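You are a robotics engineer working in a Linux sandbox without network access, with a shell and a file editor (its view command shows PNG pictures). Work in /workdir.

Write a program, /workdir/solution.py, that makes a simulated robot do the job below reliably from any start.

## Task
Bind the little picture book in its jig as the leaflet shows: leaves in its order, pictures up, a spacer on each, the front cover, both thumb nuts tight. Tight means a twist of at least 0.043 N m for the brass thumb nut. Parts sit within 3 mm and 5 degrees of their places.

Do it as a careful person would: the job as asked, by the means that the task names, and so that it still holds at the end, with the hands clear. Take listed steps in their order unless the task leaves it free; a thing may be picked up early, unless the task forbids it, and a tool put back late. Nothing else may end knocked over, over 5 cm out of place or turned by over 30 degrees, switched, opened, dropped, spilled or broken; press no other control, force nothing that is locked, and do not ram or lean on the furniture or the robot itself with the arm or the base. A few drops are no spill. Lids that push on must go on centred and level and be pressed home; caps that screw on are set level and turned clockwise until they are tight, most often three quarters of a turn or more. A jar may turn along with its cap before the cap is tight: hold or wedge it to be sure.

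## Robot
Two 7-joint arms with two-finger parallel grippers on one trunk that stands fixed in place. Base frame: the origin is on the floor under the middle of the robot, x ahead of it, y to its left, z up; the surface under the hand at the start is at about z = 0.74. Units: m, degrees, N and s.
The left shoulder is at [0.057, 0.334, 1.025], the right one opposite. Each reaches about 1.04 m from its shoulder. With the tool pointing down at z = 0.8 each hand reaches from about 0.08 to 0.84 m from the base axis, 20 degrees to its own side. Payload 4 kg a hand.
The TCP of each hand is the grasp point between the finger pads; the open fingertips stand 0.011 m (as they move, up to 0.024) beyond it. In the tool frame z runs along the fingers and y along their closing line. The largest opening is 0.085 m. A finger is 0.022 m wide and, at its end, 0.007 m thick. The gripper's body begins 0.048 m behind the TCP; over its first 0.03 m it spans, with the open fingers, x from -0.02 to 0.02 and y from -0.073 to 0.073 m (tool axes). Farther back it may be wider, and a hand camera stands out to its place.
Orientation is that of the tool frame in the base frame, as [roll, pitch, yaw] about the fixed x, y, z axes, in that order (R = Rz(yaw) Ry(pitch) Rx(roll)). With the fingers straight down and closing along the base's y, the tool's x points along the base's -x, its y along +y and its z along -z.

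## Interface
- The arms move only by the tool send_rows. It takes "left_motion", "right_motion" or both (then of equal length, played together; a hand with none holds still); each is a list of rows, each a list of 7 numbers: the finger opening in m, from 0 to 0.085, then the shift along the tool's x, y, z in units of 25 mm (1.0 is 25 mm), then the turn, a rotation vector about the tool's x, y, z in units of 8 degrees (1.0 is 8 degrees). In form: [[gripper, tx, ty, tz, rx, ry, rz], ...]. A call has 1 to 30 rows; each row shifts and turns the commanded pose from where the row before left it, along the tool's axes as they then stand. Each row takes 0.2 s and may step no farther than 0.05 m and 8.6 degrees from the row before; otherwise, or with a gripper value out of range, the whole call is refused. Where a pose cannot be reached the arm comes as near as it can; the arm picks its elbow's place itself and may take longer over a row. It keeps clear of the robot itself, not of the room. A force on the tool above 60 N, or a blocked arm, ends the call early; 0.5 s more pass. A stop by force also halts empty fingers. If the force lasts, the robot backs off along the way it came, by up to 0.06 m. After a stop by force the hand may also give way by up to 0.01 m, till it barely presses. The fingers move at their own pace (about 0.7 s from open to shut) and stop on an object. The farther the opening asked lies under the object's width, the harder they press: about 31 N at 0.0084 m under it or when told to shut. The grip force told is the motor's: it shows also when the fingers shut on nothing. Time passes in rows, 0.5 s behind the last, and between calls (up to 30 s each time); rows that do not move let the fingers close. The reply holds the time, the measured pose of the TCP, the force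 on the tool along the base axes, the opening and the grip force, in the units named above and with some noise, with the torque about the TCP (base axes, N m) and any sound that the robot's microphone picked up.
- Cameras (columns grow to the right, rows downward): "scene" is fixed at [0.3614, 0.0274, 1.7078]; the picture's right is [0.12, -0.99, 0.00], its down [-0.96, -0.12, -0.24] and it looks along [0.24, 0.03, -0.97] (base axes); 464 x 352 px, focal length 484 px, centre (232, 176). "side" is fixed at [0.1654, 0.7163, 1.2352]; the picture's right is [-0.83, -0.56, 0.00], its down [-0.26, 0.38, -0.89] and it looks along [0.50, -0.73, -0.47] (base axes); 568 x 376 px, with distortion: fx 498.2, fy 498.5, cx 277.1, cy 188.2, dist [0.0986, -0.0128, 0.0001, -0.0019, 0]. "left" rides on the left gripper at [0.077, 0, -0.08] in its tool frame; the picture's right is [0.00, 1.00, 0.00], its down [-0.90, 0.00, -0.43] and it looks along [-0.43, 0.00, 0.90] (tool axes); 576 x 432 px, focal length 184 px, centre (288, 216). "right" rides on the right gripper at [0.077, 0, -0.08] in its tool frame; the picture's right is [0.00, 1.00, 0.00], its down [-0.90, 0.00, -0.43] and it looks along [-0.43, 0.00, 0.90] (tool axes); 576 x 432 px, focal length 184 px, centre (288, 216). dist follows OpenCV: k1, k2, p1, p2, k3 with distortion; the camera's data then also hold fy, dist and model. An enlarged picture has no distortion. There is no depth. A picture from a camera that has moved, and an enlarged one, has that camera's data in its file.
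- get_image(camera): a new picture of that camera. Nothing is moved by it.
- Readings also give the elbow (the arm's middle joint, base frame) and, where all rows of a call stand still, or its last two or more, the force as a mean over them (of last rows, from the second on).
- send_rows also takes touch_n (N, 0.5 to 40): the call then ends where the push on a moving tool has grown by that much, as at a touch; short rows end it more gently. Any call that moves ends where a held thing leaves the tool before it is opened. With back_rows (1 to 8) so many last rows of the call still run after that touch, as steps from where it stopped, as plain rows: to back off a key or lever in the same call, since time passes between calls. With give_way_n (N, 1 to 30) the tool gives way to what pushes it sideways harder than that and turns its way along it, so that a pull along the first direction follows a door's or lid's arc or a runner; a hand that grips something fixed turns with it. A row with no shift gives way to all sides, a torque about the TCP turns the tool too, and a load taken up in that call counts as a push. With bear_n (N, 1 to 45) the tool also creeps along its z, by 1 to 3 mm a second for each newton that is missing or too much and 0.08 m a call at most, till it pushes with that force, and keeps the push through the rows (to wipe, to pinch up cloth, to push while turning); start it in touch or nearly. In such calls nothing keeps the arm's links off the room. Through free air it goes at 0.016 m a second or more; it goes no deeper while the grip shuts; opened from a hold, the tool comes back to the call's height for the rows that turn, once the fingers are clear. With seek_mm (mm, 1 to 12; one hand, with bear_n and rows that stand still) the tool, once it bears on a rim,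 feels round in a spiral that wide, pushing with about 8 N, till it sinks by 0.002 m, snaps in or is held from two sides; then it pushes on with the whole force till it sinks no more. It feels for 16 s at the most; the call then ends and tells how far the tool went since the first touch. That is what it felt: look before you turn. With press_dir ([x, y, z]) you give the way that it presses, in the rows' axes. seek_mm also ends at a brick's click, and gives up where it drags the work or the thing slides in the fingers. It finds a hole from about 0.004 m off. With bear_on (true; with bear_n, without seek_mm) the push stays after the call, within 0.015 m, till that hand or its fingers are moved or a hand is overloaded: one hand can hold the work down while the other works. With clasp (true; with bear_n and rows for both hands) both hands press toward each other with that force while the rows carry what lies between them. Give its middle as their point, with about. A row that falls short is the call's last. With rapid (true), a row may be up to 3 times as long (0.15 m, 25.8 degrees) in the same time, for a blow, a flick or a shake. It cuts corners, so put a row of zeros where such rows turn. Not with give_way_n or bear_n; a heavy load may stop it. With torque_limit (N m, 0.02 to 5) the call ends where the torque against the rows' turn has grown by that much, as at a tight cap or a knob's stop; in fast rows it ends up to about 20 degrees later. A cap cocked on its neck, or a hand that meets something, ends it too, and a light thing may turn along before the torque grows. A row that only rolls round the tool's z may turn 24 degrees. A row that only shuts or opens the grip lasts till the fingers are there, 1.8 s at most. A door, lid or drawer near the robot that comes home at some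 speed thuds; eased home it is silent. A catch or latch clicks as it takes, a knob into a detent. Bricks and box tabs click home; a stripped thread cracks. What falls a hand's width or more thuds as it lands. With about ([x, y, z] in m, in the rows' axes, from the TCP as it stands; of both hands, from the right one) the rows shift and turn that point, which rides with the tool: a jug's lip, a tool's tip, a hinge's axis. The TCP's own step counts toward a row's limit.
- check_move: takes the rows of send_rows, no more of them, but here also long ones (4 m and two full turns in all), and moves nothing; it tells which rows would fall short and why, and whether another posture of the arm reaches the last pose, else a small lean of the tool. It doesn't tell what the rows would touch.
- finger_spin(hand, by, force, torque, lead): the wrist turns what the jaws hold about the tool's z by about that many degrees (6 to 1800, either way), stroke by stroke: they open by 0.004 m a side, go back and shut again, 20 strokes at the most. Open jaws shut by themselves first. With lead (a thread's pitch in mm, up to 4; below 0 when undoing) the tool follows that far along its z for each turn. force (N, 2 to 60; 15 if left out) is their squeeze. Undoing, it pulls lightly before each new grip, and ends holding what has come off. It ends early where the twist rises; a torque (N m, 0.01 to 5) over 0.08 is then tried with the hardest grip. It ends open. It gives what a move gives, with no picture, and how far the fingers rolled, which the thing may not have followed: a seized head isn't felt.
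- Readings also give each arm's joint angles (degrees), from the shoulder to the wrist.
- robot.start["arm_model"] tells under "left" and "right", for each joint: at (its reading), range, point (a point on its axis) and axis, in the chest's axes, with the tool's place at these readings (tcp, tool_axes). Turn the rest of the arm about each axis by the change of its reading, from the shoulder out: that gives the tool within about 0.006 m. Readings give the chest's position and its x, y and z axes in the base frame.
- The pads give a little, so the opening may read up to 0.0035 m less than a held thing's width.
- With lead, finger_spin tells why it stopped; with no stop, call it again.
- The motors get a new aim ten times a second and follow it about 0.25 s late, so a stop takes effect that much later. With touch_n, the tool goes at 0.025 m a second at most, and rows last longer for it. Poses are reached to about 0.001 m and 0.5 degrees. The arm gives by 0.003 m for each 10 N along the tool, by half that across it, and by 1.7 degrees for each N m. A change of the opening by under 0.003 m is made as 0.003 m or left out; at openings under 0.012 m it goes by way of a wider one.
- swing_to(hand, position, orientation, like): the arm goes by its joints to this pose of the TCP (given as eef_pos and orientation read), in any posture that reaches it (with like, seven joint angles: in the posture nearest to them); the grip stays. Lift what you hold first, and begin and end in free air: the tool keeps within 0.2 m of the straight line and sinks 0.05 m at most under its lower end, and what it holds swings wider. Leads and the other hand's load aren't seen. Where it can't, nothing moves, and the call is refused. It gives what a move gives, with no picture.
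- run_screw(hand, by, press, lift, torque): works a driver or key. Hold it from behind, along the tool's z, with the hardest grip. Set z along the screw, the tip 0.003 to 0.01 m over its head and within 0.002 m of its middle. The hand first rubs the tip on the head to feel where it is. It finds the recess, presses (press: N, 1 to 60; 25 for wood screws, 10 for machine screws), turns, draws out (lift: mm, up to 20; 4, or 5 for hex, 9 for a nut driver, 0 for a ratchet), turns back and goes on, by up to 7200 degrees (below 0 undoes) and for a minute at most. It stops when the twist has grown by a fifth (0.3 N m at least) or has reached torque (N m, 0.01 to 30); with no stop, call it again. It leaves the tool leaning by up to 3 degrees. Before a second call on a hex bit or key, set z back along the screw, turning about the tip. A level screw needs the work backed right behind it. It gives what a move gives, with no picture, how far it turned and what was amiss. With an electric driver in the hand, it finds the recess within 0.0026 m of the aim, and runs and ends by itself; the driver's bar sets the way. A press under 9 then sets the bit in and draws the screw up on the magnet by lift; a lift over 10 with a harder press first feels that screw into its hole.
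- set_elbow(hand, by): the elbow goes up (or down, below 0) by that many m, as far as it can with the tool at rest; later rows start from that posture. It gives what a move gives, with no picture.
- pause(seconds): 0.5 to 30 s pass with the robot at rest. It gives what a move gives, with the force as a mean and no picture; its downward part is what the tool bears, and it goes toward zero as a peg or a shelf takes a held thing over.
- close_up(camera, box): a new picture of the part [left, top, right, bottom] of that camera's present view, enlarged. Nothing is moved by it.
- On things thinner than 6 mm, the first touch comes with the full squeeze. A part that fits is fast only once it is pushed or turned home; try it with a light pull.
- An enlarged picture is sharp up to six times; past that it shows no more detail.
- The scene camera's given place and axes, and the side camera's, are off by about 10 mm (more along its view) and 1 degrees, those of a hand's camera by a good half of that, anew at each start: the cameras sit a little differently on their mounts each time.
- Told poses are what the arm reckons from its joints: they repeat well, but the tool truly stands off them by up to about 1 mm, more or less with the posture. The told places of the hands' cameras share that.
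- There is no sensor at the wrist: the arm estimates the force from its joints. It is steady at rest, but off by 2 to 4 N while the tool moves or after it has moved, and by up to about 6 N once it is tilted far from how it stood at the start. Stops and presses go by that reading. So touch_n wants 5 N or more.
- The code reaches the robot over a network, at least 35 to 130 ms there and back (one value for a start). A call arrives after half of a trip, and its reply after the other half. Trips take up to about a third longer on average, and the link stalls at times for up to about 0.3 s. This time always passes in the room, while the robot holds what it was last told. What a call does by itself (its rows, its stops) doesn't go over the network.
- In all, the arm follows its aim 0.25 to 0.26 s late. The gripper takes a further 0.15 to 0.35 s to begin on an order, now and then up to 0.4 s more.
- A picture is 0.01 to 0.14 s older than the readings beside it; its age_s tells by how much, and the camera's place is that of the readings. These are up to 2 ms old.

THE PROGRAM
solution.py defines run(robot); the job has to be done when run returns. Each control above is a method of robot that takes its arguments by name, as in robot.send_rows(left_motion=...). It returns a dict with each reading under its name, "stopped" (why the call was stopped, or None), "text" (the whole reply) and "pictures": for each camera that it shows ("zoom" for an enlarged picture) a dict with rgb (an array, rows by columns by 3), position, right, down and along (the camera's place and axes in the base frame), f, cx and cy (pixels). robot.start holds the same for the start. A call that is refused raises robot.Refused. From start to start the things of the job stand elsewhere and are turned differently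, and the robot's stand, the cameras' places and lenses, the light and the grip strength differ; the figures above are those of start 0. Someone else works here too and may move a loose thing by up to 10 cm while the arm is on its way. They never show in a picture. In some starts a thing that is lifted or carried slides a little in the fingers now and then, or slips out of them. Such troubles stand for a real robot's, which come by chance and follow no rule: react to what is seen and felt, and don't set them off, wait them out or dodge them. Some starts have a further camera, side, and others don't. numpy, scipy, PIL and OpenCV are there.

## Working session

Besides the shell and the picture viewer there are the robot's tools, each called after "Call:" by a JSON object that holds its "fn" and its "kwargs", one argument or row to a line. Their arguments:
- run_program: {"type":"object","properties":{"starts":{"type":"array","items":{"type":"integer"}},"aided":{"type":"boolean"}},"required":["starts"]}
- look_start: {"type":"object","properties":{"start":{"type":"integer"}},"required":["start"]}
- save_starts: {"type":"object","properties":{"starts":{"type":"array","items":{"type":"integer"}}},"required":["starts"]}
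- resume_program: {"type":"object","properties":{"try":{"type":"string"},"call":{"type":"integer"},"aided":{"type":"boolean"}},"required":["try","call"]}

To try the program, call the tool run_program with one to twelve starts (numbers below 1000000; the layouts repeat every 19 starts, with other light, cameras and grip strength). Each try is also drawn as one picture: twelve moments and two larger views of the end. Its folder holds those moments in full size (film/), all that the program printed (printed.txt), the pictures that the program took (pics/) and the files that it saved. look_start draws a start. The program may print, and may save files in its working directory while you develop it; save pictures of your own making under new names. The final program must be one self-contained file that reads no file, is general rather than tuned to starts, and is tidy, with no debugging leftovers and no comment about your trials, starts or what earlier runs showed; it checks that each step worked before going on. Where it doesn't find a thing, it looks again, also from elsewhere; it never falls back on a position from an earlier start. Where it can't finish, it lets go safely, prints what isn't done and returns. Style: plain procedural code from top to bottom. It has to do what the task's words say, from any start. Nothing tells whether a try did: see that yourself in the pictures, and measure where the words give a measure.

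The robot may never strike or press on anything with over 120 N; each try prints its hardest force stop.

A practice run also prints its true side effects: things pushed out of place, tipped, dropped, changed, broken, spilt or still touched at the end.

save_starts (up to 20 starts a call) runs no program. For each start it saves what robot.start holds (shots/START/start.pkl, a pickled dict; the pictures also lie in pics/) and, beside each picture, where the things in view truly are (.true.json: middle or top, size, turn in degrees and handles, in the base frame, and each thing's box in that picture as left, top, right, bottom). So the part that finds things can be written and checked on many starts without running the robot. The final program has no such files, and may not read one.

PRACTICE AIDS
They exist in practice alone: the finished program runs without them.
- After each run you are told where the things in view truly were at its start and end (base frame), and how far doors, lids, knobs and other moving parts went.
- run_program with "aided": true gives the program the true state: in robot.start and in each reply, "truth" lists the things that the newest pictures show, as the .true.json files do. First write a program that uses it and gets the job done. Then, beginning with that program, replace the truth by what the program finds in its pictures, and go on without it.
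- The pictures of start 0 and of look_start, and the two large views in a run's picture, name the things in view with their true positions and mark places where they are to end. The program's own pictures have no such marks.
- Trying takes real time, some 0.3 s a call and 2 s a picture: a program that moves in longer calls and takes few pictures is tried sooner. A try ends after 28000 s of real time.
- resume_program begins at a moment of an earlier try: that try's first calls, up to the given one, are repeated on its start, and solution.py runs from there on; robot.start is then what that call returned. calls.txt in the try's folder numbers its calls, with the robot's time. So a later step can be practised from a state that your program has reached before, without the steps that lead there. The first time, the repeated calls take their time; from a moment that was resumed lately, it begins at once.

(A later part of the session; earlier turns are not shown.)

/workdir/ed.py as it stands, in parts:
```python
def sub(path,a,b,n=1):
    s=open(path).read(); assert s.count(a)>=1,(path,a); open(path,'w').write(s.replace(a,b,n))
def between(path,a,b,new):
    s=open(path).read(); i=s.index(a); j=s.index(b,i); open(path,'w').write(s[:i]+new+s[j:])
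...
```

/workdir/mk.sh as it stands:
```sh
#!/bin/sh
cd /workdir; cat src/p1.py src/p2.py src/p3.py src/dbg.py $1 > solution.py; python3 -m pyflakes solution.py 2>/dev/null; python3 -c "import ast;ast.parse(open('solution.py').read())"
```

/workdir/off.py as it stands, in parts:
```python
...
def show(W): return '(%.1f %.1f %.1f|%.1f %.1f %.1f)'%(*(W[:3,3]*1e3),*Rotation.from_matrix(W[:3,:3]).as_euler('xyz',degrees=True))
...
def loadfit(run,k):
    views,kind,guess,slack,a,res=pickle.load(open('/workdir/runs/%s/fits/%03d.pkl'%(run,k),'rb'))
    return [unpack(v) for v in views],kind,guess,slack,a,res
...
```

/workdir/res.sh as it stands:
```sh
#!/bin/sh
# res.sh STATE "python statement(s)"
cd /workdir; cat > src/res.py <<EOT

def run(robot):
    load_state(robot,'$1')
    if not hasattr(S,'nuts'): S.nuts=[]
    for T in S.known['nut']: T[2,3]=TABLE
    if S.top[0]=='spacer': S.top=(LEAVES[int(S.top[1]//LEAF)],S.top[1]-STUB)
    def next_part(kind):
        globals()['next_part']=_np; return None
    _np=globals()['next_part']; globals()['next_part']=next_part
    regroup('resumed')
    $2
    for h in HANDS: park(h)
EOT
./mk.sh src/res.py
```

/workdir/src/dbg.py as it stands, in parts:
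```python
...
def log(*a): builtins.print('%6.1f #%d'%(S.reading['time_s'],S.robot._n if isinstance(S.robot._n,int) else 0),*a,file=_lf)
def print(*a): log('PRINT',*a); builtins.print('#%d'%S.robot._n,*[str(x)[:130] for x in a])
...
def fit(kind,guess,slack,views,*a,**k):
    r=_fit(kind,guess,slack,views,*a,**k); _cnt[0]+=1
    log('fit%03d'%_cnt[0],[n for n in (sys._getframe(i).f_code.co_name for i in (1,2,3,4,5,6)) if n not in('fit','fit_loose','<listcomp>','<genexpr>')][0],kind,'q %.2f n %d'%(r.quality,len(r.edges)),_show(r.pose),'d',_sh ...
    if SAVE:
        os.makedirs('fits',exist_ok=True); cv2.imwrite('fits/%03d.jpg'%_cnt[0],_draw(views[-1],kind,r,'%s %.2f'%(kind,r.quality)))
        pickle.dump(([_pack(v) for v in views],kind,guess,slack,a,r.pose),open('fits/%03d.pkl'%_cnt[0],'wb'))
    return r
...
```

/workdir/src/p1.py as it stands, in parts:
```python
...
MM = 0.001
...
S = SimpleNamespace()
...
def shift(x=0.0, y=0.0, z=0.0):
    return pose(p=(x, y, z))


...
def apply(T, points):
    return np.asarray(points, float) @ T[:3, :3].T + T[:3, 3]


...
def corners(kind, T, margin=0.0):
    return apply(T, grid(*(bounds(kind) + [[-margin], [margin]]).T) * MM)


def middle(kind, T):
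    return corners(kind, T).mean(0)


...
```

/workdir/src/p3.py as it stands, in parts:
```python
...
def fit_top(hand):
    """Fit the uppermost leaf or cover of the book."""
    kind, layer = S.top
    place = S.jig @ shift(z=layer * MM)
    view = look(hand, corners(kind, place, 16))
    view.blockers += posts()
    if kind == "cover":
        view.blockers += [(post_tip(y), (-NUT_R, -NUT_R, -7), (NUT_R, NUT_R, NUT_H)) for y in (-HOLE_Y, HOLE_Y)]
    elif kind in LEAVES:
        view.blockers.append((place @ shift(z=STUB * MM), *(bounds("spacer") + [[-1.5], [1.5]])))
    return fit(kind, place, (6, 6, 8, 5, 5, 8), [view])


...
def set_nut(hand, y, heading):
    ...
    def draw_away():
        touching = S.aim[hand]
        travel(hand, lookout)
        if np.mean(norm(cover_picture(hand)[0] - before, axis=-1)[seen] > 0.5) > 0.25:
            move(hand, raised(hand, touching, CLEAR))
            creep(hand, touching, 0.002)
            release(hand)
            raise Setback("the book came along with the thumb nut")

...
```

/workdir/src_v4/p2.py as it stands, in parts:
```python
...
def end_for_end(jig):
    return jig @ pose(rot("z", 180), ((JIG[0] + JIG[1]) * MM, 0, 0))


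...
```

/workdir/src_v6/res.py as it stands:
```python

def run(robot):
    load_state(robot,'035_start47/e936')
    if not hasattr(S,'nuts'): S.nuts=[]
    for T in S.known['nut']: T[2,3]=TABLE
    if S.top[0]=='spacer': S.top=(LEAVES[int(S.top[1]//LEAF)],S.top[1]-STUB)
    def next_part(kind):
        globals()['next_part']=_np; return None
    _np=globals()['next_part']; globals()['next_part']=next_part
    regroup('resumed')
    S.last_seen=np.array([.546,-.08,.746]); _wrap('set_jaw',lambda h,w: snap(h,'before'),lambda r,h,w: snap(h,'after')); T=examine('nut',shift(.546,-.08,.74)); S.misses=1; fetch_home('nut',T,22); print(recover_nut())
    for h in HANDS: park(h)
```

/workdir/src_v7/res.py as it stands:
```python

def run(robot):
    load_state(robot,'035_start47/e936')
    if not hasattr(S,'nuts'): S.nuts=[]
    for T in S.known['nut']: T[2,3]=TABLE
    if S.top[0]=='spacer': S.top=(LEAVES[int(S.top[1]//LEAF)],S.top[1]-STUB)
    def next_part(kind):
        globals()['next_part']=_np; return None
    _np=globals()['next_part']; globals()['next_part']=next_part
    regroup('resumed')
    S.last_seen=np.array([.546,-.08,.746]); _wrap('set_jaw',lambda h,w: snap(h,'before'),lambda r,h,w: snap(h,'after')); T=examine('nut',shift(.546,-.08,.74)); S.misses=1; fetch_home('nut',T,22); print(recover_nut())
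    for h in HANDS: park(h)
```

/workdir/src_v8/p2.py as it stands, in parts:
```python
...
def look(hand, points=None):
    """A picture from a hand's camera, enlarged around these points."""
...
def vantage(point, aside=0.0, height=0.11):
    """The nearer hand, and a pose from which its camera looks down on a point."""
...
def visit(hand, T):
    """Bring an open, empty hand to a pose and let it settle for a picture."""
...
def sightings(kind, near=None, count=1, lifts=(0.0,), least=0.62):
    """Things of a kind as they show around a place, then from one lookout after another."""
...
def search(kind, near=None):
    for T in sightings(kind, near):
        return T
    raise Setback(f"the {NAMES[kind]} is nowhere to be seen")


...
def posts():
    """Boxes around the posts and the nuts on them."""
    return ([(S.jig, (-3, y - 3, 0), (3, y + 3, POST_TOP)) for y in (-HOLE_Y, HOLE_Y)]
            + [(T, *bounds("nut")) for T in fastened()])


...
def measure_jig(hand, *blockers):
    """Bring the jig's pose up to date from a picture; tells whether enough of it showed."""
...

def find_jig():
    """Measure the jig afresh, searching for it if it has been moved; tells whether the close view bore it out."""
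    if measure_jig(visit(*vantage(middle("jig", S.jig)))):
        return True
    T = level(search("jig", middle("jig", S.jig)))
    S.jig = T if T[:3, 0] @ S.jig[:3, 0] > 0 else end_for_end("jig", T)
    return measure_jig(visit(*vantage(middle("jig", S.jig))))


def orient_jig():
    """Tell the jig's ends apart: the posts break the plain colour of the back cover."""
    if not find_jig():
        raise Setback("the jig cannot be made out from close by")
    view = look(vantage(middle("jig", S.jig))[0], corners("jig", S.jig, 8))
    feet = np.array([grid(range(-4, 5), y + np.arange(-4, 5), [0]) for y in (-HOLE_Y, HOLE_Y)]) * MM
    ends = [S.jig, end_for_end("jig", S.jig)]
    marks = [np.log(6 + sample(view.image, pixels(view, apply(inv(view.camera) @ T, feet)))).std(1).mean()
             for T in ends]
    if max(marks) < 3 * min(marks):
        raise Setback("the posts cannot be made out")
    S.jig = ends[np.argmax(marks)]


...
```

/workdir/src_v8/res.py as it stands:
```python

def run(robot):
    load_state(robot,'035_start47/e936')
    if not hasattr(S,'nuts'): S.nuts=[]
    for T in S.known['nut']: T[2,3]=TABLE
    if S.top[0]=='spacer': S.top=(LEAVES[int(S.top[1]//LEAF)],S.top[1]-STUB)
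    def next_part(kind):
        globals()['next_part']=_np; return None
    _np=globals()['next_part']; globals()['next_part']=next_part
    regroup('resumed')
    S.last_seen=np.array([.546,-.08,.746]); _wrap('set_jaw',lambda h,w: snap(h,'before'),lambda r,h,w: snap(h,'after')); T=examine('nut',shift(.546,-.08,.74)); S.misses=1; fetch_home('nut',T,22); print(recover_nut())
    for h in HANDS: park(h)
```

```bash
cd /workdir && cat > t_top.py <<'EOF'
exec(open('/workdir/off.py').read())
import re
from multiprocessing import Pool
jobs=[]
for f in sorted(glob.glob('runs/04[67]_*/log.txt')):
    for l in open(f):
        m=re.search(r'fit(\d+) fit_top (\w+) q ([\d.]+)',l)
        if m: jobs.append((f.split('/')[1],int(m[1]),float(m[3])))
def job(j):
    run,k,q=j
    views,kind,guess,slack,a,res=loadfit(run,k)
    rs=[fit(kind,guess@shift(x*MM),slack,views) for x in (0,10,-10,20,-20)]
    b=max(rs,key=lambda r:r.quality)
    return '%s %d %s q %.2f | '%(run,k,kind,q)+' '.join('%.2f'%r.quality for r in rs)+' best '+show(inv(guess)@b.pose)
with Pool(4) as p:
    for s,j in zip(p.map(job,jobs),jobs):
        if j[2]<.9: print(s)
EOF
python3 t_top.py
```

```text
046_start138 134 cover q 0.66 | 0.67 0.43 0.30 0.15 0.00 best (1.3 -0.6 -0.4|0.1 0.1 -0.3)
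046_start138 135 cover q 0.85 | 0.85 0.48 0.45 0.25 0.38 best (0.0 -0.3 -0.2|0.3 0.4 -0.0)
046_start138 152 cover q 0.71 | 0.72 0.72 0.00 0.40 0.00 best (4.5 -1.2 2.6|0.3 -0.6 0.4)
046_start138 153 cover q 0.81 | 0.82 0.37 0.39 0.34 0.00 best (-0.0 -0.1 0.3|-0.1 -0.3 0.1)
046_start139 140 yellow q 0.00 | 0.00 0.00 0.00 0.23 0.00 best (21.8 2.5 5.3|0.2 0.2 0.1)
046_start139 171 yellow q 0.00 | 0.00 0.00 0.00 0.00 0.00 best (-0.0 0.0 0.0|0.0 0.0 -0.0)
046_start139 206 cover q 0.87 | 0.89 0.48 0.49 0.42 0.38 best (0.3 -0.0 0.6|-0.3 -0.3 0.0)
046_start140 138 cover q 0.60 | 0.59 0.00 0.30 0.18 0.00 best (2.3 -0.0 -0.4|0.4 0.3 0.1)
046_start140 139 cover q 0.56 | 0.69 0.22 0.24 0.08 0.00 best (-0.1 0.1 0.3|-0.5 0.2 -0.1)
046_start140 739 cover q 0.00 | 0.00 0.52 0.00 0.32 0.00 best (9.3 -0.0 -0.6|-0.3 0.2 0.1)
046_start140 740 cover q 0.00 | 0.00 0.00 0.38 0.10 0.00 best (-10.0 -0.0 0.0|-0.0 -0.2 0.0)
046_start140 1316 cover q 0.73 | 0.72 0.46 0.00 0.37 0.00 best (3.6 -0.5 1.5|0.9 0.6 1.2)
046_start140 1317 cover q 0.74 | 0.73 0.35 0.34 0.32 0.00 best (0.1 0.0 0.7|0.1 -0.3 -0.0)
046_start141 133 cover q 0.68 | 0.68 0.50 0.38 0.38 0.00 best (2.8 0.1 -0.5|0.6 0.9 -0.3)
046_start141 134 cover q 0.72 | 0.71 0.18 0.38 0.08 0.00 best (-0.1 0.0 0.5|0.4 0.1 -0.0)
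046_start141 151 cover q 0.81 | 0.81 0.54 0.00 0.41 0.00 best (1.7 -0.1 0.9|0.2 -0.2 0.3)
046_start141 152 cover q 0.83 | 0.83 0.34 0.31 0.37 0.00 best (0.2 0.1 0.1|-0.3 -0.2 -0.1)
046_start142 144 cover q 0.57 | 0.57 0.39 0.24 0.13 0.00 best (2.0 -0.0 -0.5|0.8 0.5 -0.2)
046_start142 145 cover q 0.62 | 0.62 0.39 0.29 0.07 0.29 best (-0.2 0.1 0.8|0.2 -0.7 -0.0)
046_start145 149 cover q 0.57 | 0.56 0.00 0.20 0.00 0.00 best (2.6 -0.2 -0.7|1.2 0.1 -0.4)
046_start145 150 cover q 0.52 | 0.53 0.19 0.29 0.00 0.00 best (-0.2 0.1 3.2|0.2 -2.2 -0.1)
046_start145 265 cover q 0.51 | 0.51 0.00 0.00 0.00 0.00 best (1.0 0.0 -0.6|0.6 -0.1 -0.4)
046_start145 266 cover q 0.60 | 0.60 0.00 0.28 0.10 0.23 best (-0.0 0.0 0.4|-0.0 0.0 -0.0)
046_start145 283 cover q 0.50 | 0.49 0.44 0.00 0.46 0.00 best (2.5 -0.1 3.4|-0.7 0.2 0.5)
046_start145 284 cover q 0.57 | 0.59 0.36 0.24 0.34 0.00 best (0.0 0.2 -0.1|0.6 -0.4 0.0)
046_start146 177 cover q 0.00 | 0.00 0.70 0.00 0.00 0.00 best (12.1 0.2 -1.1|0.4 -0.4 -0.2)
046_start146 178 cover q 0.87 | 0.87 0.00 0.61 0.54 0.47 best (-0.5 -0.3 -0.2|-0.7 0.5 0.5)
046_start147 138 cover q 0.49 | 0.50 0.00 0.17 0.22 0.00 best (-0.4 0.4 -0.1|0.0 0.2 0.1)
046_start147 139 cover q 0.57 | 0.56 0.41 0.23 0.13 0.00 best (-0.1 -0.2 -0.0|-0.2 -0.2 0.1)
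046_start147 156 cover q 0.58 | 0.57 0.50 0.00 0.43 0.00 best (-0.7 0.7 -0.2|-0.6 -0.3 0.3)
046_start147 157 cover q 0.55 | 0.59 0.48 0.28 0.28 0.00 best (0.1 -0.0 -0.3|0.4 -0.2 -0.0)
046_start149 127 cover q 0.56 | 0.58 0.35 0.22 0.00 0.00 best (2.9 0.3 -0.8|0.7 -0.1 -0.2)
046_start149 128 cover q 0.66 | 0.66 0.40 0.33 0.10 0.00 best (0.0 0.0 0.2|-0.0 0.4 -0.1)
046_start149 145 cover q 0.54 | 0.54 0.56 0.00 0.38 0.00 best (9.3 -0.4 3.6|0.4 -0.7 -0.4)
046_start149 146 cover q 0.62 | 0.62 0.37 0.29 0.35 0.00 best (-0.1 -0.0 0.5|0.5 -0.1 -0.0)
046_start162 133 cover q 0.39 | 0.39 0.22 0.00 0.27 0.00 best (0.2 0.1 -0.5|-0.8 1.9 0.5)
046_start162 134 cover q 0.44 | 0.44 0.00 0.00 0.06 0.00 best (-0.0 0.1 0.3|-0.2 0.3 0.0)
046_start162 153 cover q 0.67 | 0.67 0.37 0.28 0.40 0.00 best (-0.5 0.2 -0.1|0.2 0.3 -0.7)
046_start162 154 cover q 0.70 | 0.70 0.37 0.30 0.34 0.00 best (0.1 -0.1 -0.3|-0.1 0.0 0.0)
046_start167 151 cover q 0.17 | 0.17 0.00 0.00 0.30 0.00 best (17.7 -1.2 2.8|-0.1 0.4 0.1)
046_start167 152 cover q 0.00 | 0.00 0.00 0.00 0.01 0.00 best (20.0 -0.0 -0.3|0.0 -0.1 0.0)
046_start167 171 cover q 0.50 | 0.49 0.34 0.22 0.00 0.00 best (0.2 -1.1 -0.4|0.5 0.1 -0.6)
046_start167 172 cover q 0.54 | 0.53 0.26 0.22 0.00 0.00 best (0.1 -0.0 0.1|0.1 0.1 0.0)
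047_start139 152 cover q 0.89 | 0.89 0.64 0.63 0.18 0.43 best (-0.1 1.0 0.6|-0.6 1.6 -0.1)
047_start139 154 cover q 0.68 | 0.69 0.55 0.51 0.17 0.44 best (1.0 0.7 -1.3|-2.9 4.5 1.3)
047_start144 155 cover q 0.07 | 0.07 0.16 0.12 0.04 0.00 best (5.5 2.3 0.9|0.4 0.0 0.0)
047_start144 187 cover q 0.82 | 0.83 0.56 0.54 0.14 0.45 best (-0.5 0.4 -0.4|-1.4 1.8 0.6)
047_start145 193 cover q 0.78 | 0.78 0.52 0.44 0.44 0.41 best (1.1 0.4 1.3|-0.7 0.9 0.5)
047_start147 173 cover q 0.86 | 0.87 0.46 0.52 0.52 0.41 best (-0.2 0.4 2.7|0.0 -1.8 0.0)
047_start147 198 cover q 0.67 | 0.67 0.87 0.67 0.28 0.00 best (6.8 -0.9 3.5|-0.8 -2.0 0.5)
047_start147 200 cover q 0.65 | 0.66 0.90 0.64 0.51 0.00 best (9.9 0.6 2.0|-0.0 -1.3 -0.1)
047_start147 202 cover q 0.64 | 0.64 0.75 0.14 0.75 0.00 best (16.0 0.5 3.2|0.1 -1.9 -0.2)
047_start147 204 cover q 0.59 | 0.59 0.88 0.00 0.88 0.00 best (15.8 0.1 2.8|-0.5 -1.0 0.1)
047_start147 206 cover q 0.62 | 0.62 0.80 0.61 0.81 0.00 best (14.1 0.9 2.5|-0.2 -1.3 0.2)
047_start147 208 cover q 0.63 | 0.62 0.46 0.00 0.75 0.00 best (18.0 0.3 3.5|0.0 -2.0 0.5)
047_start147 270 cover q 0.00 | 0.00 0.00 0.10 0.00 0.00 best (-8.9 0.0 -0.7|0.0 -0.4 0.0)
047_start147 272 cover q 0.00 | 0.00 0.00 0.10 0.00 0.00 best (-8.9 0.0 -0.7|0.0 -0.4 0.0)
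047_start147 274 cover q 0.33 | 0.33 0.20 0.06 0.19 0.05 best (1.2 5.6 2.3|0.4 -0.8 -0.2)
047_start147 276 cover q 0.00 | 0.00 0.00 0.00 0.00 0.09 best (-17.7 0.0 -0.5|0.0 -0.2 0.0)
047_start147 278 cover q 0.00 | 0.00 0.00 0.10 0.00 0.00 best (-9.2 0.0 -0.5|0.0 -0.3 0.0)
047_start147 280 cover q 0.33 | 0.33 0.20 0.05 0.20 0.05 best (1.2 5.5 2.2|0.4 -0.8 -0.2)
047_start147 282 cover q 0.00 | 0.00 0.00 0.00 0.00 0.09 best (-17.9 0.0 -0.5|0.0 -0.2 0.1)
047_start147 284 cover q 0.00 | 0.00 0.00 0.10 0.00 0.00 best (-9.0 0.0 -0.6|0.0 -0.4 0.1)
047_start147 286 cover q 0.00 | 0.00 0.00 0.10 0.00 0.00 best (-9.2 0.0 -0.5|0.0 -0.3 0.0)
047_start147 288 cover q 0.33 | 0.33 0.20 0.05 0.19 0.05 best (1.3 5.5 2.2|0.4 -0.8 -0.3)
047_start147 290 cover q 0.00 | 0.00 0.00 0.00 0.00 0.09 best (-18.0 0.0 -0.4|0.0 -0.2 0.0)
047_start147 292 cover q 0.00 | 0.00 0.00 0.10 0.00 0.00 best (-9.1 0.0 -0.6|0.0 -0.4 0.0)
047_start147 294 cover q 0.33 | 0.33 0.20 0.06 0.20 0.05 best (1.1 5.7 2.5|0.4 -0.7 -0.2)
047_start147 296 cover q 0.00 | 0.00 0.00 0.00 0.00 0.09 best (-17.7 0.0 -0.5|0.0 -0.2 0.0)
047_start147 298 cover q 0.00 | 0.00 0.00 0.10 0.00 0.00 best (-8.9 0.0 -0.7|0.0 -0.5 0.0)
047_start147 300 cover q 0.00 | 0.00 0.00 0.10 0.00 0.00 best (-9.0 0.0 -0.6|0.0 -0.4 0.1)
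047_start147 302 cover q 0.33 | 0.33 0.20 0.05 0.19 0.04 best (1.3 5.5 2.1|0.4 -0.9 -0.3)
047_start147 304 cover q 0.00 | 0.00 0.00 0.00 0.00 0.09 best (-17.9 0.0 -0.4|0.0 -0.2 0.0)
047_start147 306 cover q 0.00 | 0.00 0.00 0.10 0.00 0.00 best (-9.0 -0.0 -0.6|0.0 -0.4 0.0)
047_start147 308 cover q 0.33 | 0.33 0.20 0.06 0.19 0.05 best (1.2 5.7 2.4|0.5 -0.8 -0.2)
047_start147 310 cover q 0.00 | 0.00 0.00 0.00 0.00 0.09 best (-17.9 0.0 -0.4|0.0 -0.2 0.1)
047_start147 312 cover q 0.00 | 0.00 0.00 0.10 0.00 0.00 best (-9.0 0.0 -0.7|0.0 -0.4 0.0)
047_start147 314 cover q 0.00 | 0.00 0.00 0.10 0.00 0.00 best (-9.0 0.0 -0.7|0.0 -0.4 0.0)
047_start147 316 cover q 0.34 | 0.34 0.20 0.06 0.19 0.05 best (1.4 5.6 2.1|0.5 -0.9 -0.3)
047_start147 318 cover q 0.00 | 0.00 0.00 0.00 0.00 0.09 best (-17.8 0.0 -0.5|0.0 -0.2 0.1)
047_start147 320 cover q 0.00 | 0.00 0.00 0.10 0.00 0.00 best (-8.9 0.0 -0.7|0.0 -0.5 0.0)
047_start147 322 cover q 0.34 | 0.34 0.20 0.14 0.19 0.06 best (1.3 5.3 2.0|0.4 -0.9 -0.3)
047_start147 324 cover q 0.00 | 0.00 0.00 0.00 0.00 0.09 best (-18.0 0.0 -0.4|0.0 -0.2 0.0)
047_start147 326 cover q 0.00 | 0.00 0.00 0.10 0.00 0.00 best (-9.1 0.0 -0.6|0.0 -0.4 0.1)
047_start147 328 cover q 0.00 | 0.00 0.00 0.10 0.00 0.00 best (-8.7 0.0 -0.8|0.0 -0.5 0.1)
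047_start147 330 cover q 0.33 | 0.33 0.20 0.18 0.19 0.04 best (1.2 5.5 2.2|0.4 -0.8 -0.2)
047_start147 332 cover q 0.00 | 0.00 0.00 0.00 0.00 0.09 best (-17.7 0.0 -0.5|0.0 -0.3 0.0)
047_start147 334 cover q 0.00 | 0.00 0.00 0.10 0.00 0.00 best (-8.9 0.0 -0.7|0.0 -0.4 0.0)
047_start147 336 cover q 0.33 | 0.33 0.20 0.13 0.20 0.04 best (1.3 5.5 2.1|0.4 -0.8 -0.2)
047_start147 338 cover q 0.00 | 0.00 0.00 0.00 0.00 0.09 best (-17.7 0.0 -0.5|0.0 -0.3 0.1)
047_start147 340 cover q 0.00 | 0.00 0.00 0.10 0.00 0.00 best (-9.0 0.0 -0.6|0.0 -0.4 0.0)
047_start147 342 cover q 0.00 | 0.00 0.00 0.10 0.00 0.00 best (-9.1 0.6 -0.4|0.2 -0.2 -0.0)
047_start147 344 cover q 0.33 | 0.33 0.20 0.11 0.20 0.04 best (1.2 5.6 2.3|0.4 -0.8 -0.2)
047_start147 346 cover q 0.00 | 0.00 0.00 0.00 0.00 0.09 best (-17.8 0.0 -0.5|0.0 -0.2 0.0)
047_start147 348 cover q 0.00 | 0.00 0.00 0.10 0.00 0.00 best (-9.0 0.0 -0.6|0.0 -0.4 0.0)
047_start147 350 cover q 0.33 | 0.33 0.20 0.05 0.19 0.05 best (1.3 5.5 2.1|0.4 -0.9 -0.3)
047_start147 352 cover q 0.00 | 0.00 0.00 0.00 0.00 0.09 best (-17.8 0.0 -0.5|0.0 -0.2 0.1)
047_start147 354 cover q 0.00 | 0.00 0.00 0.10 0.00 0.00 best (-9.0 0.5 -0.4|0.2 -0.3 -0.0)
047_start147 356 cover q 0.00 | 0.00 0.00 0.10 0.00 0.00 best (-8.8 0.0 -0.8|0.0 -0.5 0.1)
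047_start147 358 cover q 0.34 | 0.34 0.20 0.18 0.19 0.16 best (1.1 5.3 2.3|0.4 -0.7 -0.2)
047_start147 360 cover q 0.00 | 0.00 0.00 0.00 0.00 0.09 best (-17.9 0.0 -0.4|0.0 -0.2 0.1)
047_start147 362 cover q 0.00 | 0.00 0.00 0.10 0.00 0.00 best (-8.9 0.0 -0.7|0.0 -0.4 0.0)
047_start147 364 cover q 0.33 | 0.33 0.20 0.05 0.19 0.05 best (1.2 5.7 2.4|0.4 -0.8 -0.2)
047_start147 366 cover q 0.00 | 0.00 0.00 0.00 0.00 0.09 best (-17.8 0.0 -0.5|0.0 -0.2 0.1)
047_start147 368 cover q 0.00 | 0.00 0.00 0.10 0.00 0.00 best (-9.0 0.1 -0.6|0.0 -0.4 -0.0)
047_start147 370 cover q 0.00 | 0.00 0.00 0.10 0.00 0.00 best (-9.0 0.0 -0.6|0.0 -0.4 0.0)
047_start147 372 cover q 0.33 | 0.33 0.20 0.05 0.19 0.05 best (1.4 5.8 2.2|0.5 -0.9 -0.3)
047_start147 374 cover q 0.00 | 0.00 0.00 0.00 0.00 0.09 best (-17.8 0.0 -0.5|0.0 -0.2 0.0)
047_start147 376 cover q 0.00 | 0.00 0.00 0.10 0.00 0.00 best (-8.9 0.0 -0.7|0.0 -0.5 0.0)
047_start147 378 cover q 0.34 | 0.35 0.20 0.19 0.20 0.09 best (1.5 5.2 2.7|0.4 -0.8 -0.2)
047_start147 380 cover q 0.00 | 0.00 0.00 0.00 0.00 0.09 best (-17.9 0.0 -0.5|0.0 -0.2 0.0)
047_start147 382 cover q 0.00 | 0.00 0.00 0.10 0.00 0.00 best (-8.9 0.0 -0.7|0.0 -0.4 0.0)
047_start147 384 cover q 0.00 | 0.00 0.00 0.10 0.00 0.00 best (-9.0 0.0 -0.6|0.0 -0.4 0.0)
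047_start147 386 cover q 0.34 | 0.34 0.20 0.06 0.20 0.05 best (1.4 5.6 2.1|0.4 -0.9 -0.3)
047_start147 388 cover q 0.00 | 0.00 0.00 0.00 0.00 0.09 best (-17.8 0.0 -0.5|0.0 -0.2 0.0)
047_start147 390 cover q 0.00 | 0.00 0.00 0.10 0.00 0.00 best (-9.0 0.0 -0.6|0.0 -0.4 0.0)
047_start147 392 cover q 0.34 | 0.34 0.20 0.16 0.19 0.09 best (1.2 5.5 2.2|0.4 -0.8 -0.2)
047_start147 394 cover q 0.00 | 0.00 0.00 0.00 0.00 0.09 best (-17.8 0.0 -0.5|0.0 -0.2 0.0)
047_start147 396 cover q 0.00 | 0.00 0.00 0.10 0.00 0.00 best (-8.8 0.0 -0.7|0.0 -0.5 0.0)
047_start147 398 cover q 0.00 | 0.00 0.00 0.10 0.00 0.00 best (-8.8 -0.0 -0.7|-0.0 -0.5 -0.0)
047_start147 400 cover q 0.33 | 0.33 0.20 0.05 0.19 0.05 best (1.2 5.5 2.3|0.4 -0.8 -0.2)
047_start147 402 cover q 0.00 | 0.00 0.00 0.00 0.00 0.09 best (-17.9 0.0 -0.5|0.0 -0.2 0.1)
047_start147 404 cover q 0.00 | 0.00 0.00 0.10 0.00 0.00 best (-8.9 0.0 -0.7|0.0 -0.4 0.0)
047_start147 406 cover q 0.34 | 0.34 0.20 0.13 0.20 0.07 best (1.3 5.4 2.1|0.5 -0.8 -0.2)
047_start147 408 cover q 0.00 | 0.00 0.00 0.00 0.00 0.09 best (-18.0 0.0 -0.4|0.0 -0.2 0.1)
047_start147 410 cover q 0.00 | 0.00 0.00 0.10 0.00 0.00 best (-8.9 0.0 -0.7|0.0 -0.5 0.1)
047_start147 412 cover q 0.00 | 0.00 0.00 0.10 0.00 0.00 best (-8.9 0.0 -0.7|0.0 -0.5 0.0)
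047_start147 414 cover q 0.33 | 0.33 0.20 0.05 0.19 0.05 best (1.2 5.7 2.3|0.4 -0.8 -0.2)
047_start147 416 cover q 0.00 | 0.00 0.00 0.00 0.00 0.09 best (-17.9 0.0 -0.4|0.0 -0.2 0.0)
047_start147 418 cover q 0.00 | 0.00 0.00 0.10 0.00 0.00 best (-9.1 0.0 -0.6|0.0 -0.4 0.0)
047_start147 420 cover q 0.34 | 0.34 0.20 0.18 0.19 0.06 best (1.4 5.5 2.0|0.4 -0.9 -0.3)
047_start147 422 cover q 0.00 | 0.00 0.00 0.00 0.00 0.09 best (-17.8 0.0 -0.5|0.0 -0.2 0.1)
047_start147 424 cover q 0.00 | 0.00 0.00 0.10 0.00 0.00 best (-9.1 0.0 -0.6|0.0 -0.4 0.0)
047_start147 426 cover q 0.00 | 0.00 0.00 0.10 0.00 0.00 best (-8.8 0.0 -0.7|0.0 -0.5 0.0)
047_start147 428 cover q 0.33 | 0.33 0.20 0.06 0.20 0.05 best (1.2 5.6 2.3|0.4 -0.8 -0.2)
047_start147 430 cover q 0.00 | 0.00 0.00 0.00 0.00 0.09 best (-17.8 0.0 -0.4|0.0 -0.2 0.0)
047_start147 432 cover q 0.00 | 0.00 0.00 0.10 0.00 0.00 best (-8.8 0.0 -0.8|0.0 -0.5 0.0)
047_start147 434 cover q 0.33 | 0.33 0.20 0.05 0.19 0.05 best (1.2 5.5 2.3|0.5 -0.7 -0.2)
047_start147 436 cover q 0.00 | 0.00 0.00 0.00 0.00 0.09 best (-17.6 0.0 -0.5|0.0 -0.3 0.0)
047_start147 438 cover q 0.00 | 0.00 0.00 0.10 0.00 0.00 best (-9.0 0.0 -0.6|0.0 -0.4 0.0)
047_start147 440 cover q 0.00 | 0.00 0.00 0.10 0.00 0.00 best (-9.1 -0.0 -0.6|-0.0 -0.4 -0.0)
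047_start147 442 cover q 0.33 | 0.33 0.20 0.18 0.19 0.06 best (1.3 5.4 2.1|0.5 -0.8 -0.2)
047_start147 444 cover q 0.00 | 0.00 0.00 0.00 0.00 0.09 best (-17.6 0.0 -0.5|0.0 -0.3 0.1)
047_start147 446 cover q 0.00 | 0.00 0.00 0.10 0.00 0.00 best (-8.8 0.0 -0.7|0.0 -0.5 0.0)
047_start147 448 cover q 0.33 | 0.33 0.20 0.05 0.20 0.05 best (1.2 5.7 2.3|0.5 -0.8 -0.2)
047_start147 450 cover q 0.00 | 0.00 0.00 0.00 0.00 0.09 best (-17.8 0.0 -0.5|0.0 -0.2 0.0)
047_start147 452 cover q 0.00 | 0.00 0.00 0.10 0.00 0.00 best (-9.1 0.0 -0.6|0.0 -0.4 0.0)
047_start147 454 cover q 0.00 | 0.00 0.00 0.10 0.00 0.00 best (-8.8 0.0 -0.7|0.0 -0.5 0.0)
047_start147 456 cover q 0.34 | 0.34 0.20 0.18 0.20 0.05 best (1.0 5.4 2.3|0.4 -0.7 -0.2)
047_start147 458 cover q 0.00 | 0.00 0.00 0.00 0.00 0.09 best (-17.7 0.0 -0.5|0.0 -0.2 0.0)
047_start147 460 cover q 0.00 | 0.00 0.00 0.10 0.00 0.00 best (-9.2 0.0 -0.5|-0.0 -0.3 -0.0)
047_start147 462 cover q 0.34 | 0.34 0.20 0.18 0.20 0.15 best (1.1 5.3 2.2|0.4 -0.7 -0.2)
047_start147 464 cover q 0.00 | 0.00 0.00 0.00 0.00 0.09 best (-17.6 0.0 -0.5|0.0 -0.3 0.1)
047_start149 184 cover q 0.64 | 0.64 0.90 0.64 0.51 0.00 best (7.9 0.5 2.3|0.0 -0.9 0.7)
047_start162 223 cover q 0.64 | 0.64 0.90 0.64 0.51 0.00 best (7.5 0.3 2.4|-0.0 -1.2 0.6)
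047_start162 225 cover q 0.65 | 0.66 0.93 0.63 0.52 0.00 best (9.1 0.8 2.6|-0.1 -1.2 0.4)
047_start162 227 cover q 0.68 | 0.68 0.71 0.45 0.47 0.00 best (7.9 1.1 3.0|-0.0 -1.9 0.3)
047_start162 229 cover q 0.63 | 0.63 0.89 0.56 0.53 0.00 best (7.0 0.9 2.8|-0.6 -1.2 0.3)
047_start162 231 cover q 0.64 | 0.64 0.91 0.65 0.51 0.00 best (7.6 1.0 1.9|0.0 -1.1 0.5)
047_start162 233 cover q 0.66 | 0.66 0.67 0.45 0.45 0.00 best (8.4 1.1 3.3|0.0 -1.9 0.2)
047_start162 235 cover q 0.63 | 0.63 0.88 0.53 0.53 0.00 best (8.0 0.0 2.6|-0.7 -1.2 0.2)
047_start162 237 cover q 0.64 | 0.64 0.89 0.64 0.50 0.00 best (7.3 0.1 2.7|-0.3 -1.3 0.1)
047_start162 239 cover q 0.63 | 0.64 0.95 0.65 0.51 0.00 best (6.9 0.9 3.1|-0.6 -1.3 0.2)
047_start162 241 cover q 0.60 | 0.61 0.67 0.45 0.44 0.00 best (8.7 1.5 3.4|-0.0 -1.8 -0.3)
047_start162 243 cover q 0.64 | 0.64 0.89 0.56 0.52 0.00 best (7.7 -1.3 2.7|-1.2 -1.1 -0.3)
047_start162 245 cover q 0.62 | 0.62 0.91 0.63 0.51 0.00 best (7.8 1.0 2.1|0.1 -1.2 0.1)
047_start162 247 cover q 0.63 | 0.66 0.68 0.44 0.45 0.00 best (7.2 0.9 3.2|0.0 -1.8 0.0)
047_start162 249 cover q 0.65 | 0.65 0.89 0.56 0.53 0.05 best (7.6 -0.0 2.7|-0.9 -1.0 0.1)
047_start162 251 cover q 0.63 | 0.63 0.94 0.64 0.49 0.00 best (8.0 1.1 2.4|0.0 -1.2 0.6)
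047_start162 253 cover q 0.63 | 0.63 0.88 0.63 0.49 0.00 best (7.5 0.9 2.4|0.1 -1.1 0.4)
047_start162 255 cover q 0.66 | 0.66 0.72 0.42 0.41 0.00 best (6.9 1.0 2.9|0.0 -1.8 0.4)
047_start162 257 cover q 0.65 | 0.64 0.90 0.57 0.54 0.07 best (7.2 0.9 2.9|-0.8 -1.1 0.4)
047_start162 259 cover q 0.63 | 0.63 0.93 0.62 0.50 0.00 best (8.3 0.8 2.4|-0.1 -1.1 0.4)
047_start162 261 cover q 0.67 | 0.68 0.69 0.47 0.47 0.00 best (8.3 0.9 3.1|-0.1 -1.8 0.3)
047_start162 263 cover q 0.65 | 0.66 0.90 0.54 0.53 0.08 best (8.5 0.3 2.6|-0.7 -1.1 0.3)
047_start162 265 cover q 0.64 | 0.64 0.94 0.64 0.50 0.00 best (7.7 1.0 2.5|0.1 -1.3 -0.1)
047_start162 267 cover q 0.62 | 0.61 0.84 0.59 0.51 0.09 best (8.6 1.0 2.4|-0.0 -1.3 -0.7)
047_start162 269 cover q 0.66 | 0.66 0.67 0.46 0.47 0.00 best (8.5 0.3 3.1|0.1 -1.8 -0.4)
047_start162 271 cover q 0.64 | 0.62 0.89 0.54 0.56 0.00 best (8.4 -0.5 2.8|-0.9 0.7 0.2)
047_start162 273 cover q 0.63 | 0.63 0.89 0.66 0.50 0.00 best (8.3 1.6 2.6|-0.2 0.7 0.3)
047_start162 275 cover q 0.63 | 0.63 0.70 0.45 0.24 0.00 best (7.4 1.2 3.2|0.5 -1.8 0.3)
047_start167 141 cover q 0.85 | 0.86 0.52 0.47 0.52 0.37 best (-0.7 -0.4 0.4|-0.0 -0.1 0.4)
047_start167 168 cover q 0.80 | 0.81 0.48 0.40 0.55 0.36 best (1.5 -0.3 1.8|-0.7 0.3 0.4)
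047_start167 174 cover q 0.82 | 0.84 0.51 0.48 0.51 0.39 best (-1.0 0.1 -0.0|-0.0 -0.2 0.4)
```

```bash
cd /workdir && cp -r src src_v9 && python3 - <<'EOF'
exec(open('/workdir/ed.py').read())
sub(p3,'''    """Fit the uppermost leaf or cover of the book."""''','''    """Fit the uppermost leaf or cover of the book, which may have slid lengthwise over the fences."""''')
sub(p3,'''    view = look(hand, corners(kind, place, 16))
    view.blockers += posts()
    if kind == "cover":''','''    view = look(hand, corners(kind, place, 20))
    view.blockers += posts()
    if kind == "cover":''')
sub(p3,'''    return fit(kind, place, (6, 6, 8, 5, 5, 8), [view])
''','''    return max((fit(kind, place @ shift(x * MM), (6, 6, 8, 5, 5, 8), [view]) for x in (0, 8, -8, 16, -16)),
               key=lambda result: result.quality)
''')
sub(p3,"[seen] > 0.5) > 0.25:","[seen] > 0.5) > 0.3:")
between(p2,'def find_jig():','def orient_jig():','''def find_jig():
    """Measure the jig afresh, searching for it if it has been moved; tells whether the close view bore it out."""
    if measure_jig(visit(*vantage(middle("jig", S.jig)))):
        return True
    boards = [apply(T, np.mean(rest[0], 0) * MM) for rest, T in S.rests]    # an empty rest looks much like the jig
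    for T in map(level, sightings("jig", middle("jig", S.jig), 3)):
        if all(norm((middle("jig", T) - board)[:2]) > 0.05 for board in boards):
            S.jig = T if T[:3, 0] @ S.jig[:3, 0] > 0 else end_for_end("jig", T)
            return measure_jig(visit(*vantage(middle("jig", S.jig))))
    return False


''')
EOF
grep -n "def find_jig" -A16 src/p2.py; cat ed.py; sed -n 1,12p runs/047_start147/calls.txt | cut -c1-150; sed -n 820,826p runs/047_start147/calls.txt | cut -c1-150
```

```text
438:def find_jig():
439-    """Measure the jig afresh, searching for it if it has been moved; tells whether the close view bore it out."""
440-    if measure_jig(visit(*vantage(middle("jig", S.jig)))):
441-        return True
442-    boards = [apply(T, np.mean(rest[0], 0) * MM) for rest, T in S.rests]    # an empty rest looks much like the jig
443-    for T in map(level, sightings("jig", middle("jig", S.jig), 3)):
444-        if all(norm((middle("jig", T) - board)[:2]) > 0.05 for board in boards):
445-            S.jig = T if T[:3, 0] @ S.jig[:3, 0] > 0 else end_for_end("jig", T)
446-            return measure_jig(visit(*vantage(middle("jig", S.jig))))
447-    return False
448-
449-
450-def orient_jig():
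451-    """Tell the jig's ends apart: the posts break the plain colour of the back cover."""
452-    if not find_jig():
453-        raise Setback("the jig cannot be made out from close by")
454-    view = look(vantage(middle("jig", S.jig))[0], corners("jig", S.jig, 8))
def sub(path,a,b,n=1):
    s=open(path).read(); assert s.count(a)>=1,(path,a); open(path,'w').write(s.replace(a,b,n))
def between(path,a,b,new):
    s=open(path).read(); i=s.index(a); j=s.index(b,i); open(path,'w').write(s[:i]+new+s[j:])
p1,p2,p3,dbg='src/p1.py','src/p2.py','src/p3.py','src/dbg.py'
1 6.2 s swing_to
2 12.7 s swing_to
3 16.9 s send_rows
4 17.7 s send_rows
5 17.8 s close_up
6 18.3 s close_up
7 22.4 s send_rows
8 26.4 s send_rows
9 26.4 s close_up
10 29.5 s send_rows
11 30.3 s send_rows
12 30.4 s close_up
820 1169.0 s send_rows
821 1169.1 s close_up
822 1170.9 s send_rows
823 1171.8 s swing_to
824 1173.2 s send_rows
825 1177.0 s send_rows
826 1177.9 s swing_to
```

```bash
cd /workdir && ./res.sh 047_start147/e823 "add_nut(HOLE_Y); square_book(); print('DONE')" && tail -14 solution.py
```

```text
    v=_look(hand,apply(tool(hand),grid((-.03,.03),(-.03,.03),(0,.04)))); _cnt[0]+=1
    cv2.imwrite('fits/%03d_snap.jpg'%_cnt[0],np.clip(v.image,0,255).astype(np.uint8)[:,:,::-1]); log('SNAP',_cnt[0],tag,truth('nut'))

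def run(robot):
    load_state(robot,'047_start147/e823')
    if not hasattr(S,'nuts'): S.nuts=[]
    for T in S.known['nut']: T[2,3]=TABLE
    if S.top[0]=='spacer': S.top=(LEAVES[int(S.top[1]//LEAF)],S.top[1]-STUB)
    def next_part(kind):
        globals()['next_part']=_np; return None
    _np=globals()['next_part']; globals()['next_part']=next_part
    regroup('resumed')
    add_nut(HOLE_Y); square_book(); print('DONE')
    for h in HANDS: park(h)
```

Call:
{"fn": "resume_program", "kwargs": {
  "try": "runs/047_start147",
  "call": 822
}}

```text
start 147: the program ran to its end; ended at 1696 s after 367 calls; force stops 0; side effects: none; picture: runs/048_start147/film.png
truly, at the start (base frame, m): blue picture leaf middle [0.517, 0.133, 0.756], turned 0.0 degrees; card spacer middle [0.491, 0.06, 0.755], turned -81.0 degrees; pink picture leaf middle [0.603, -0.228, 0.756], turned 13.0 degrees; card spacer middle [0.498, 0.016, 0.755], turned -81.0 degrees; green picture leaf middle [0.518, 0.293, 0.756], turned 0.0 degrees; card spacer middle [0.505, -0.027, 0.755], turned -81.0 degrees; yellow picture leaf middle [0.517, 0.213, 0.756], turned 0.0 degrees; card spacer middle [0.512, -0.07, 0.755], turned -81.0 degrees; front cover middle [0.585, -0.15, 0.756], turned 13.0 degrees; brass thumb nut middle [0.46, -0.163, 0.746], turned 86.0 degrees; brass thumb nut middle [0.501, -0.257, 0.746], turned -15.0 degrees; long leaf rest middle [0.517, 0.213, 0.747], turned -90.0 degrees; blue tape gun middle [0.429, 0.489, 0.769], turned 10.0 degrees; spacer rest middle [0.501, -0.005, 0.747], turned -81.0 degrees; back cover middle [0.61, -0.01, 0.775], turned -90.0 degrees; binding jig middle [0.61, -0.01, 0.751], turned -90.0 degrees
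truly, at the end (base frame, m): blue picture leaf middle [0.613, -0.025, 0.764], turned -89.0 degrees; card spacer middle [0.612, 0.023, 0.778], turned -89.0 degrees; pink picture leaf middle [0.612, -0.025, 0.769], turned -89.0 degrees; card spacer middle [0.611, 0.022, 0.774], turned -89.0 degrees; green picture leaf middle [0.612, -0.025, 0.773], turned -89.0 degrees; card spacer middle [0.612, 0.022, 0.765], turned -89.0 degrees; yellow picture leaf middle [0.613, -0.024, 0.777], turned -89.0 degrees; card spacer middle [0.612, 0.022, 0.77], turned -89.0 degrees; front cover middle [0.613, -0.024, 0.782], turned -89.0 degrees; brass thumb nut middle [0.631, 0.023, 0.79], turned 139.0 degrees; brass thumb nut middle [0.591, 0.023, 0.79], turned -52.0 degrees; blue pen barrel middle [0.468, -0.423, 0.794], turned -90.0 degrees; red pen refill middle [0.468, -0.469, 0.806], turned -90.0 degrees; red pen barrel middle [0.51, -0.423, 0.794], turned -90.0 degrees; black pen refill middle [0.51, -0.469, 0.806], turned -90.0 degrees; blue tape gun middle [0.429, 0.489, 0.769], turned 10.0 degrees
#1 Setback: resumed
#126 Setback: the book does not lie flat in the jig with the front cover on top
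#366 DONE
```

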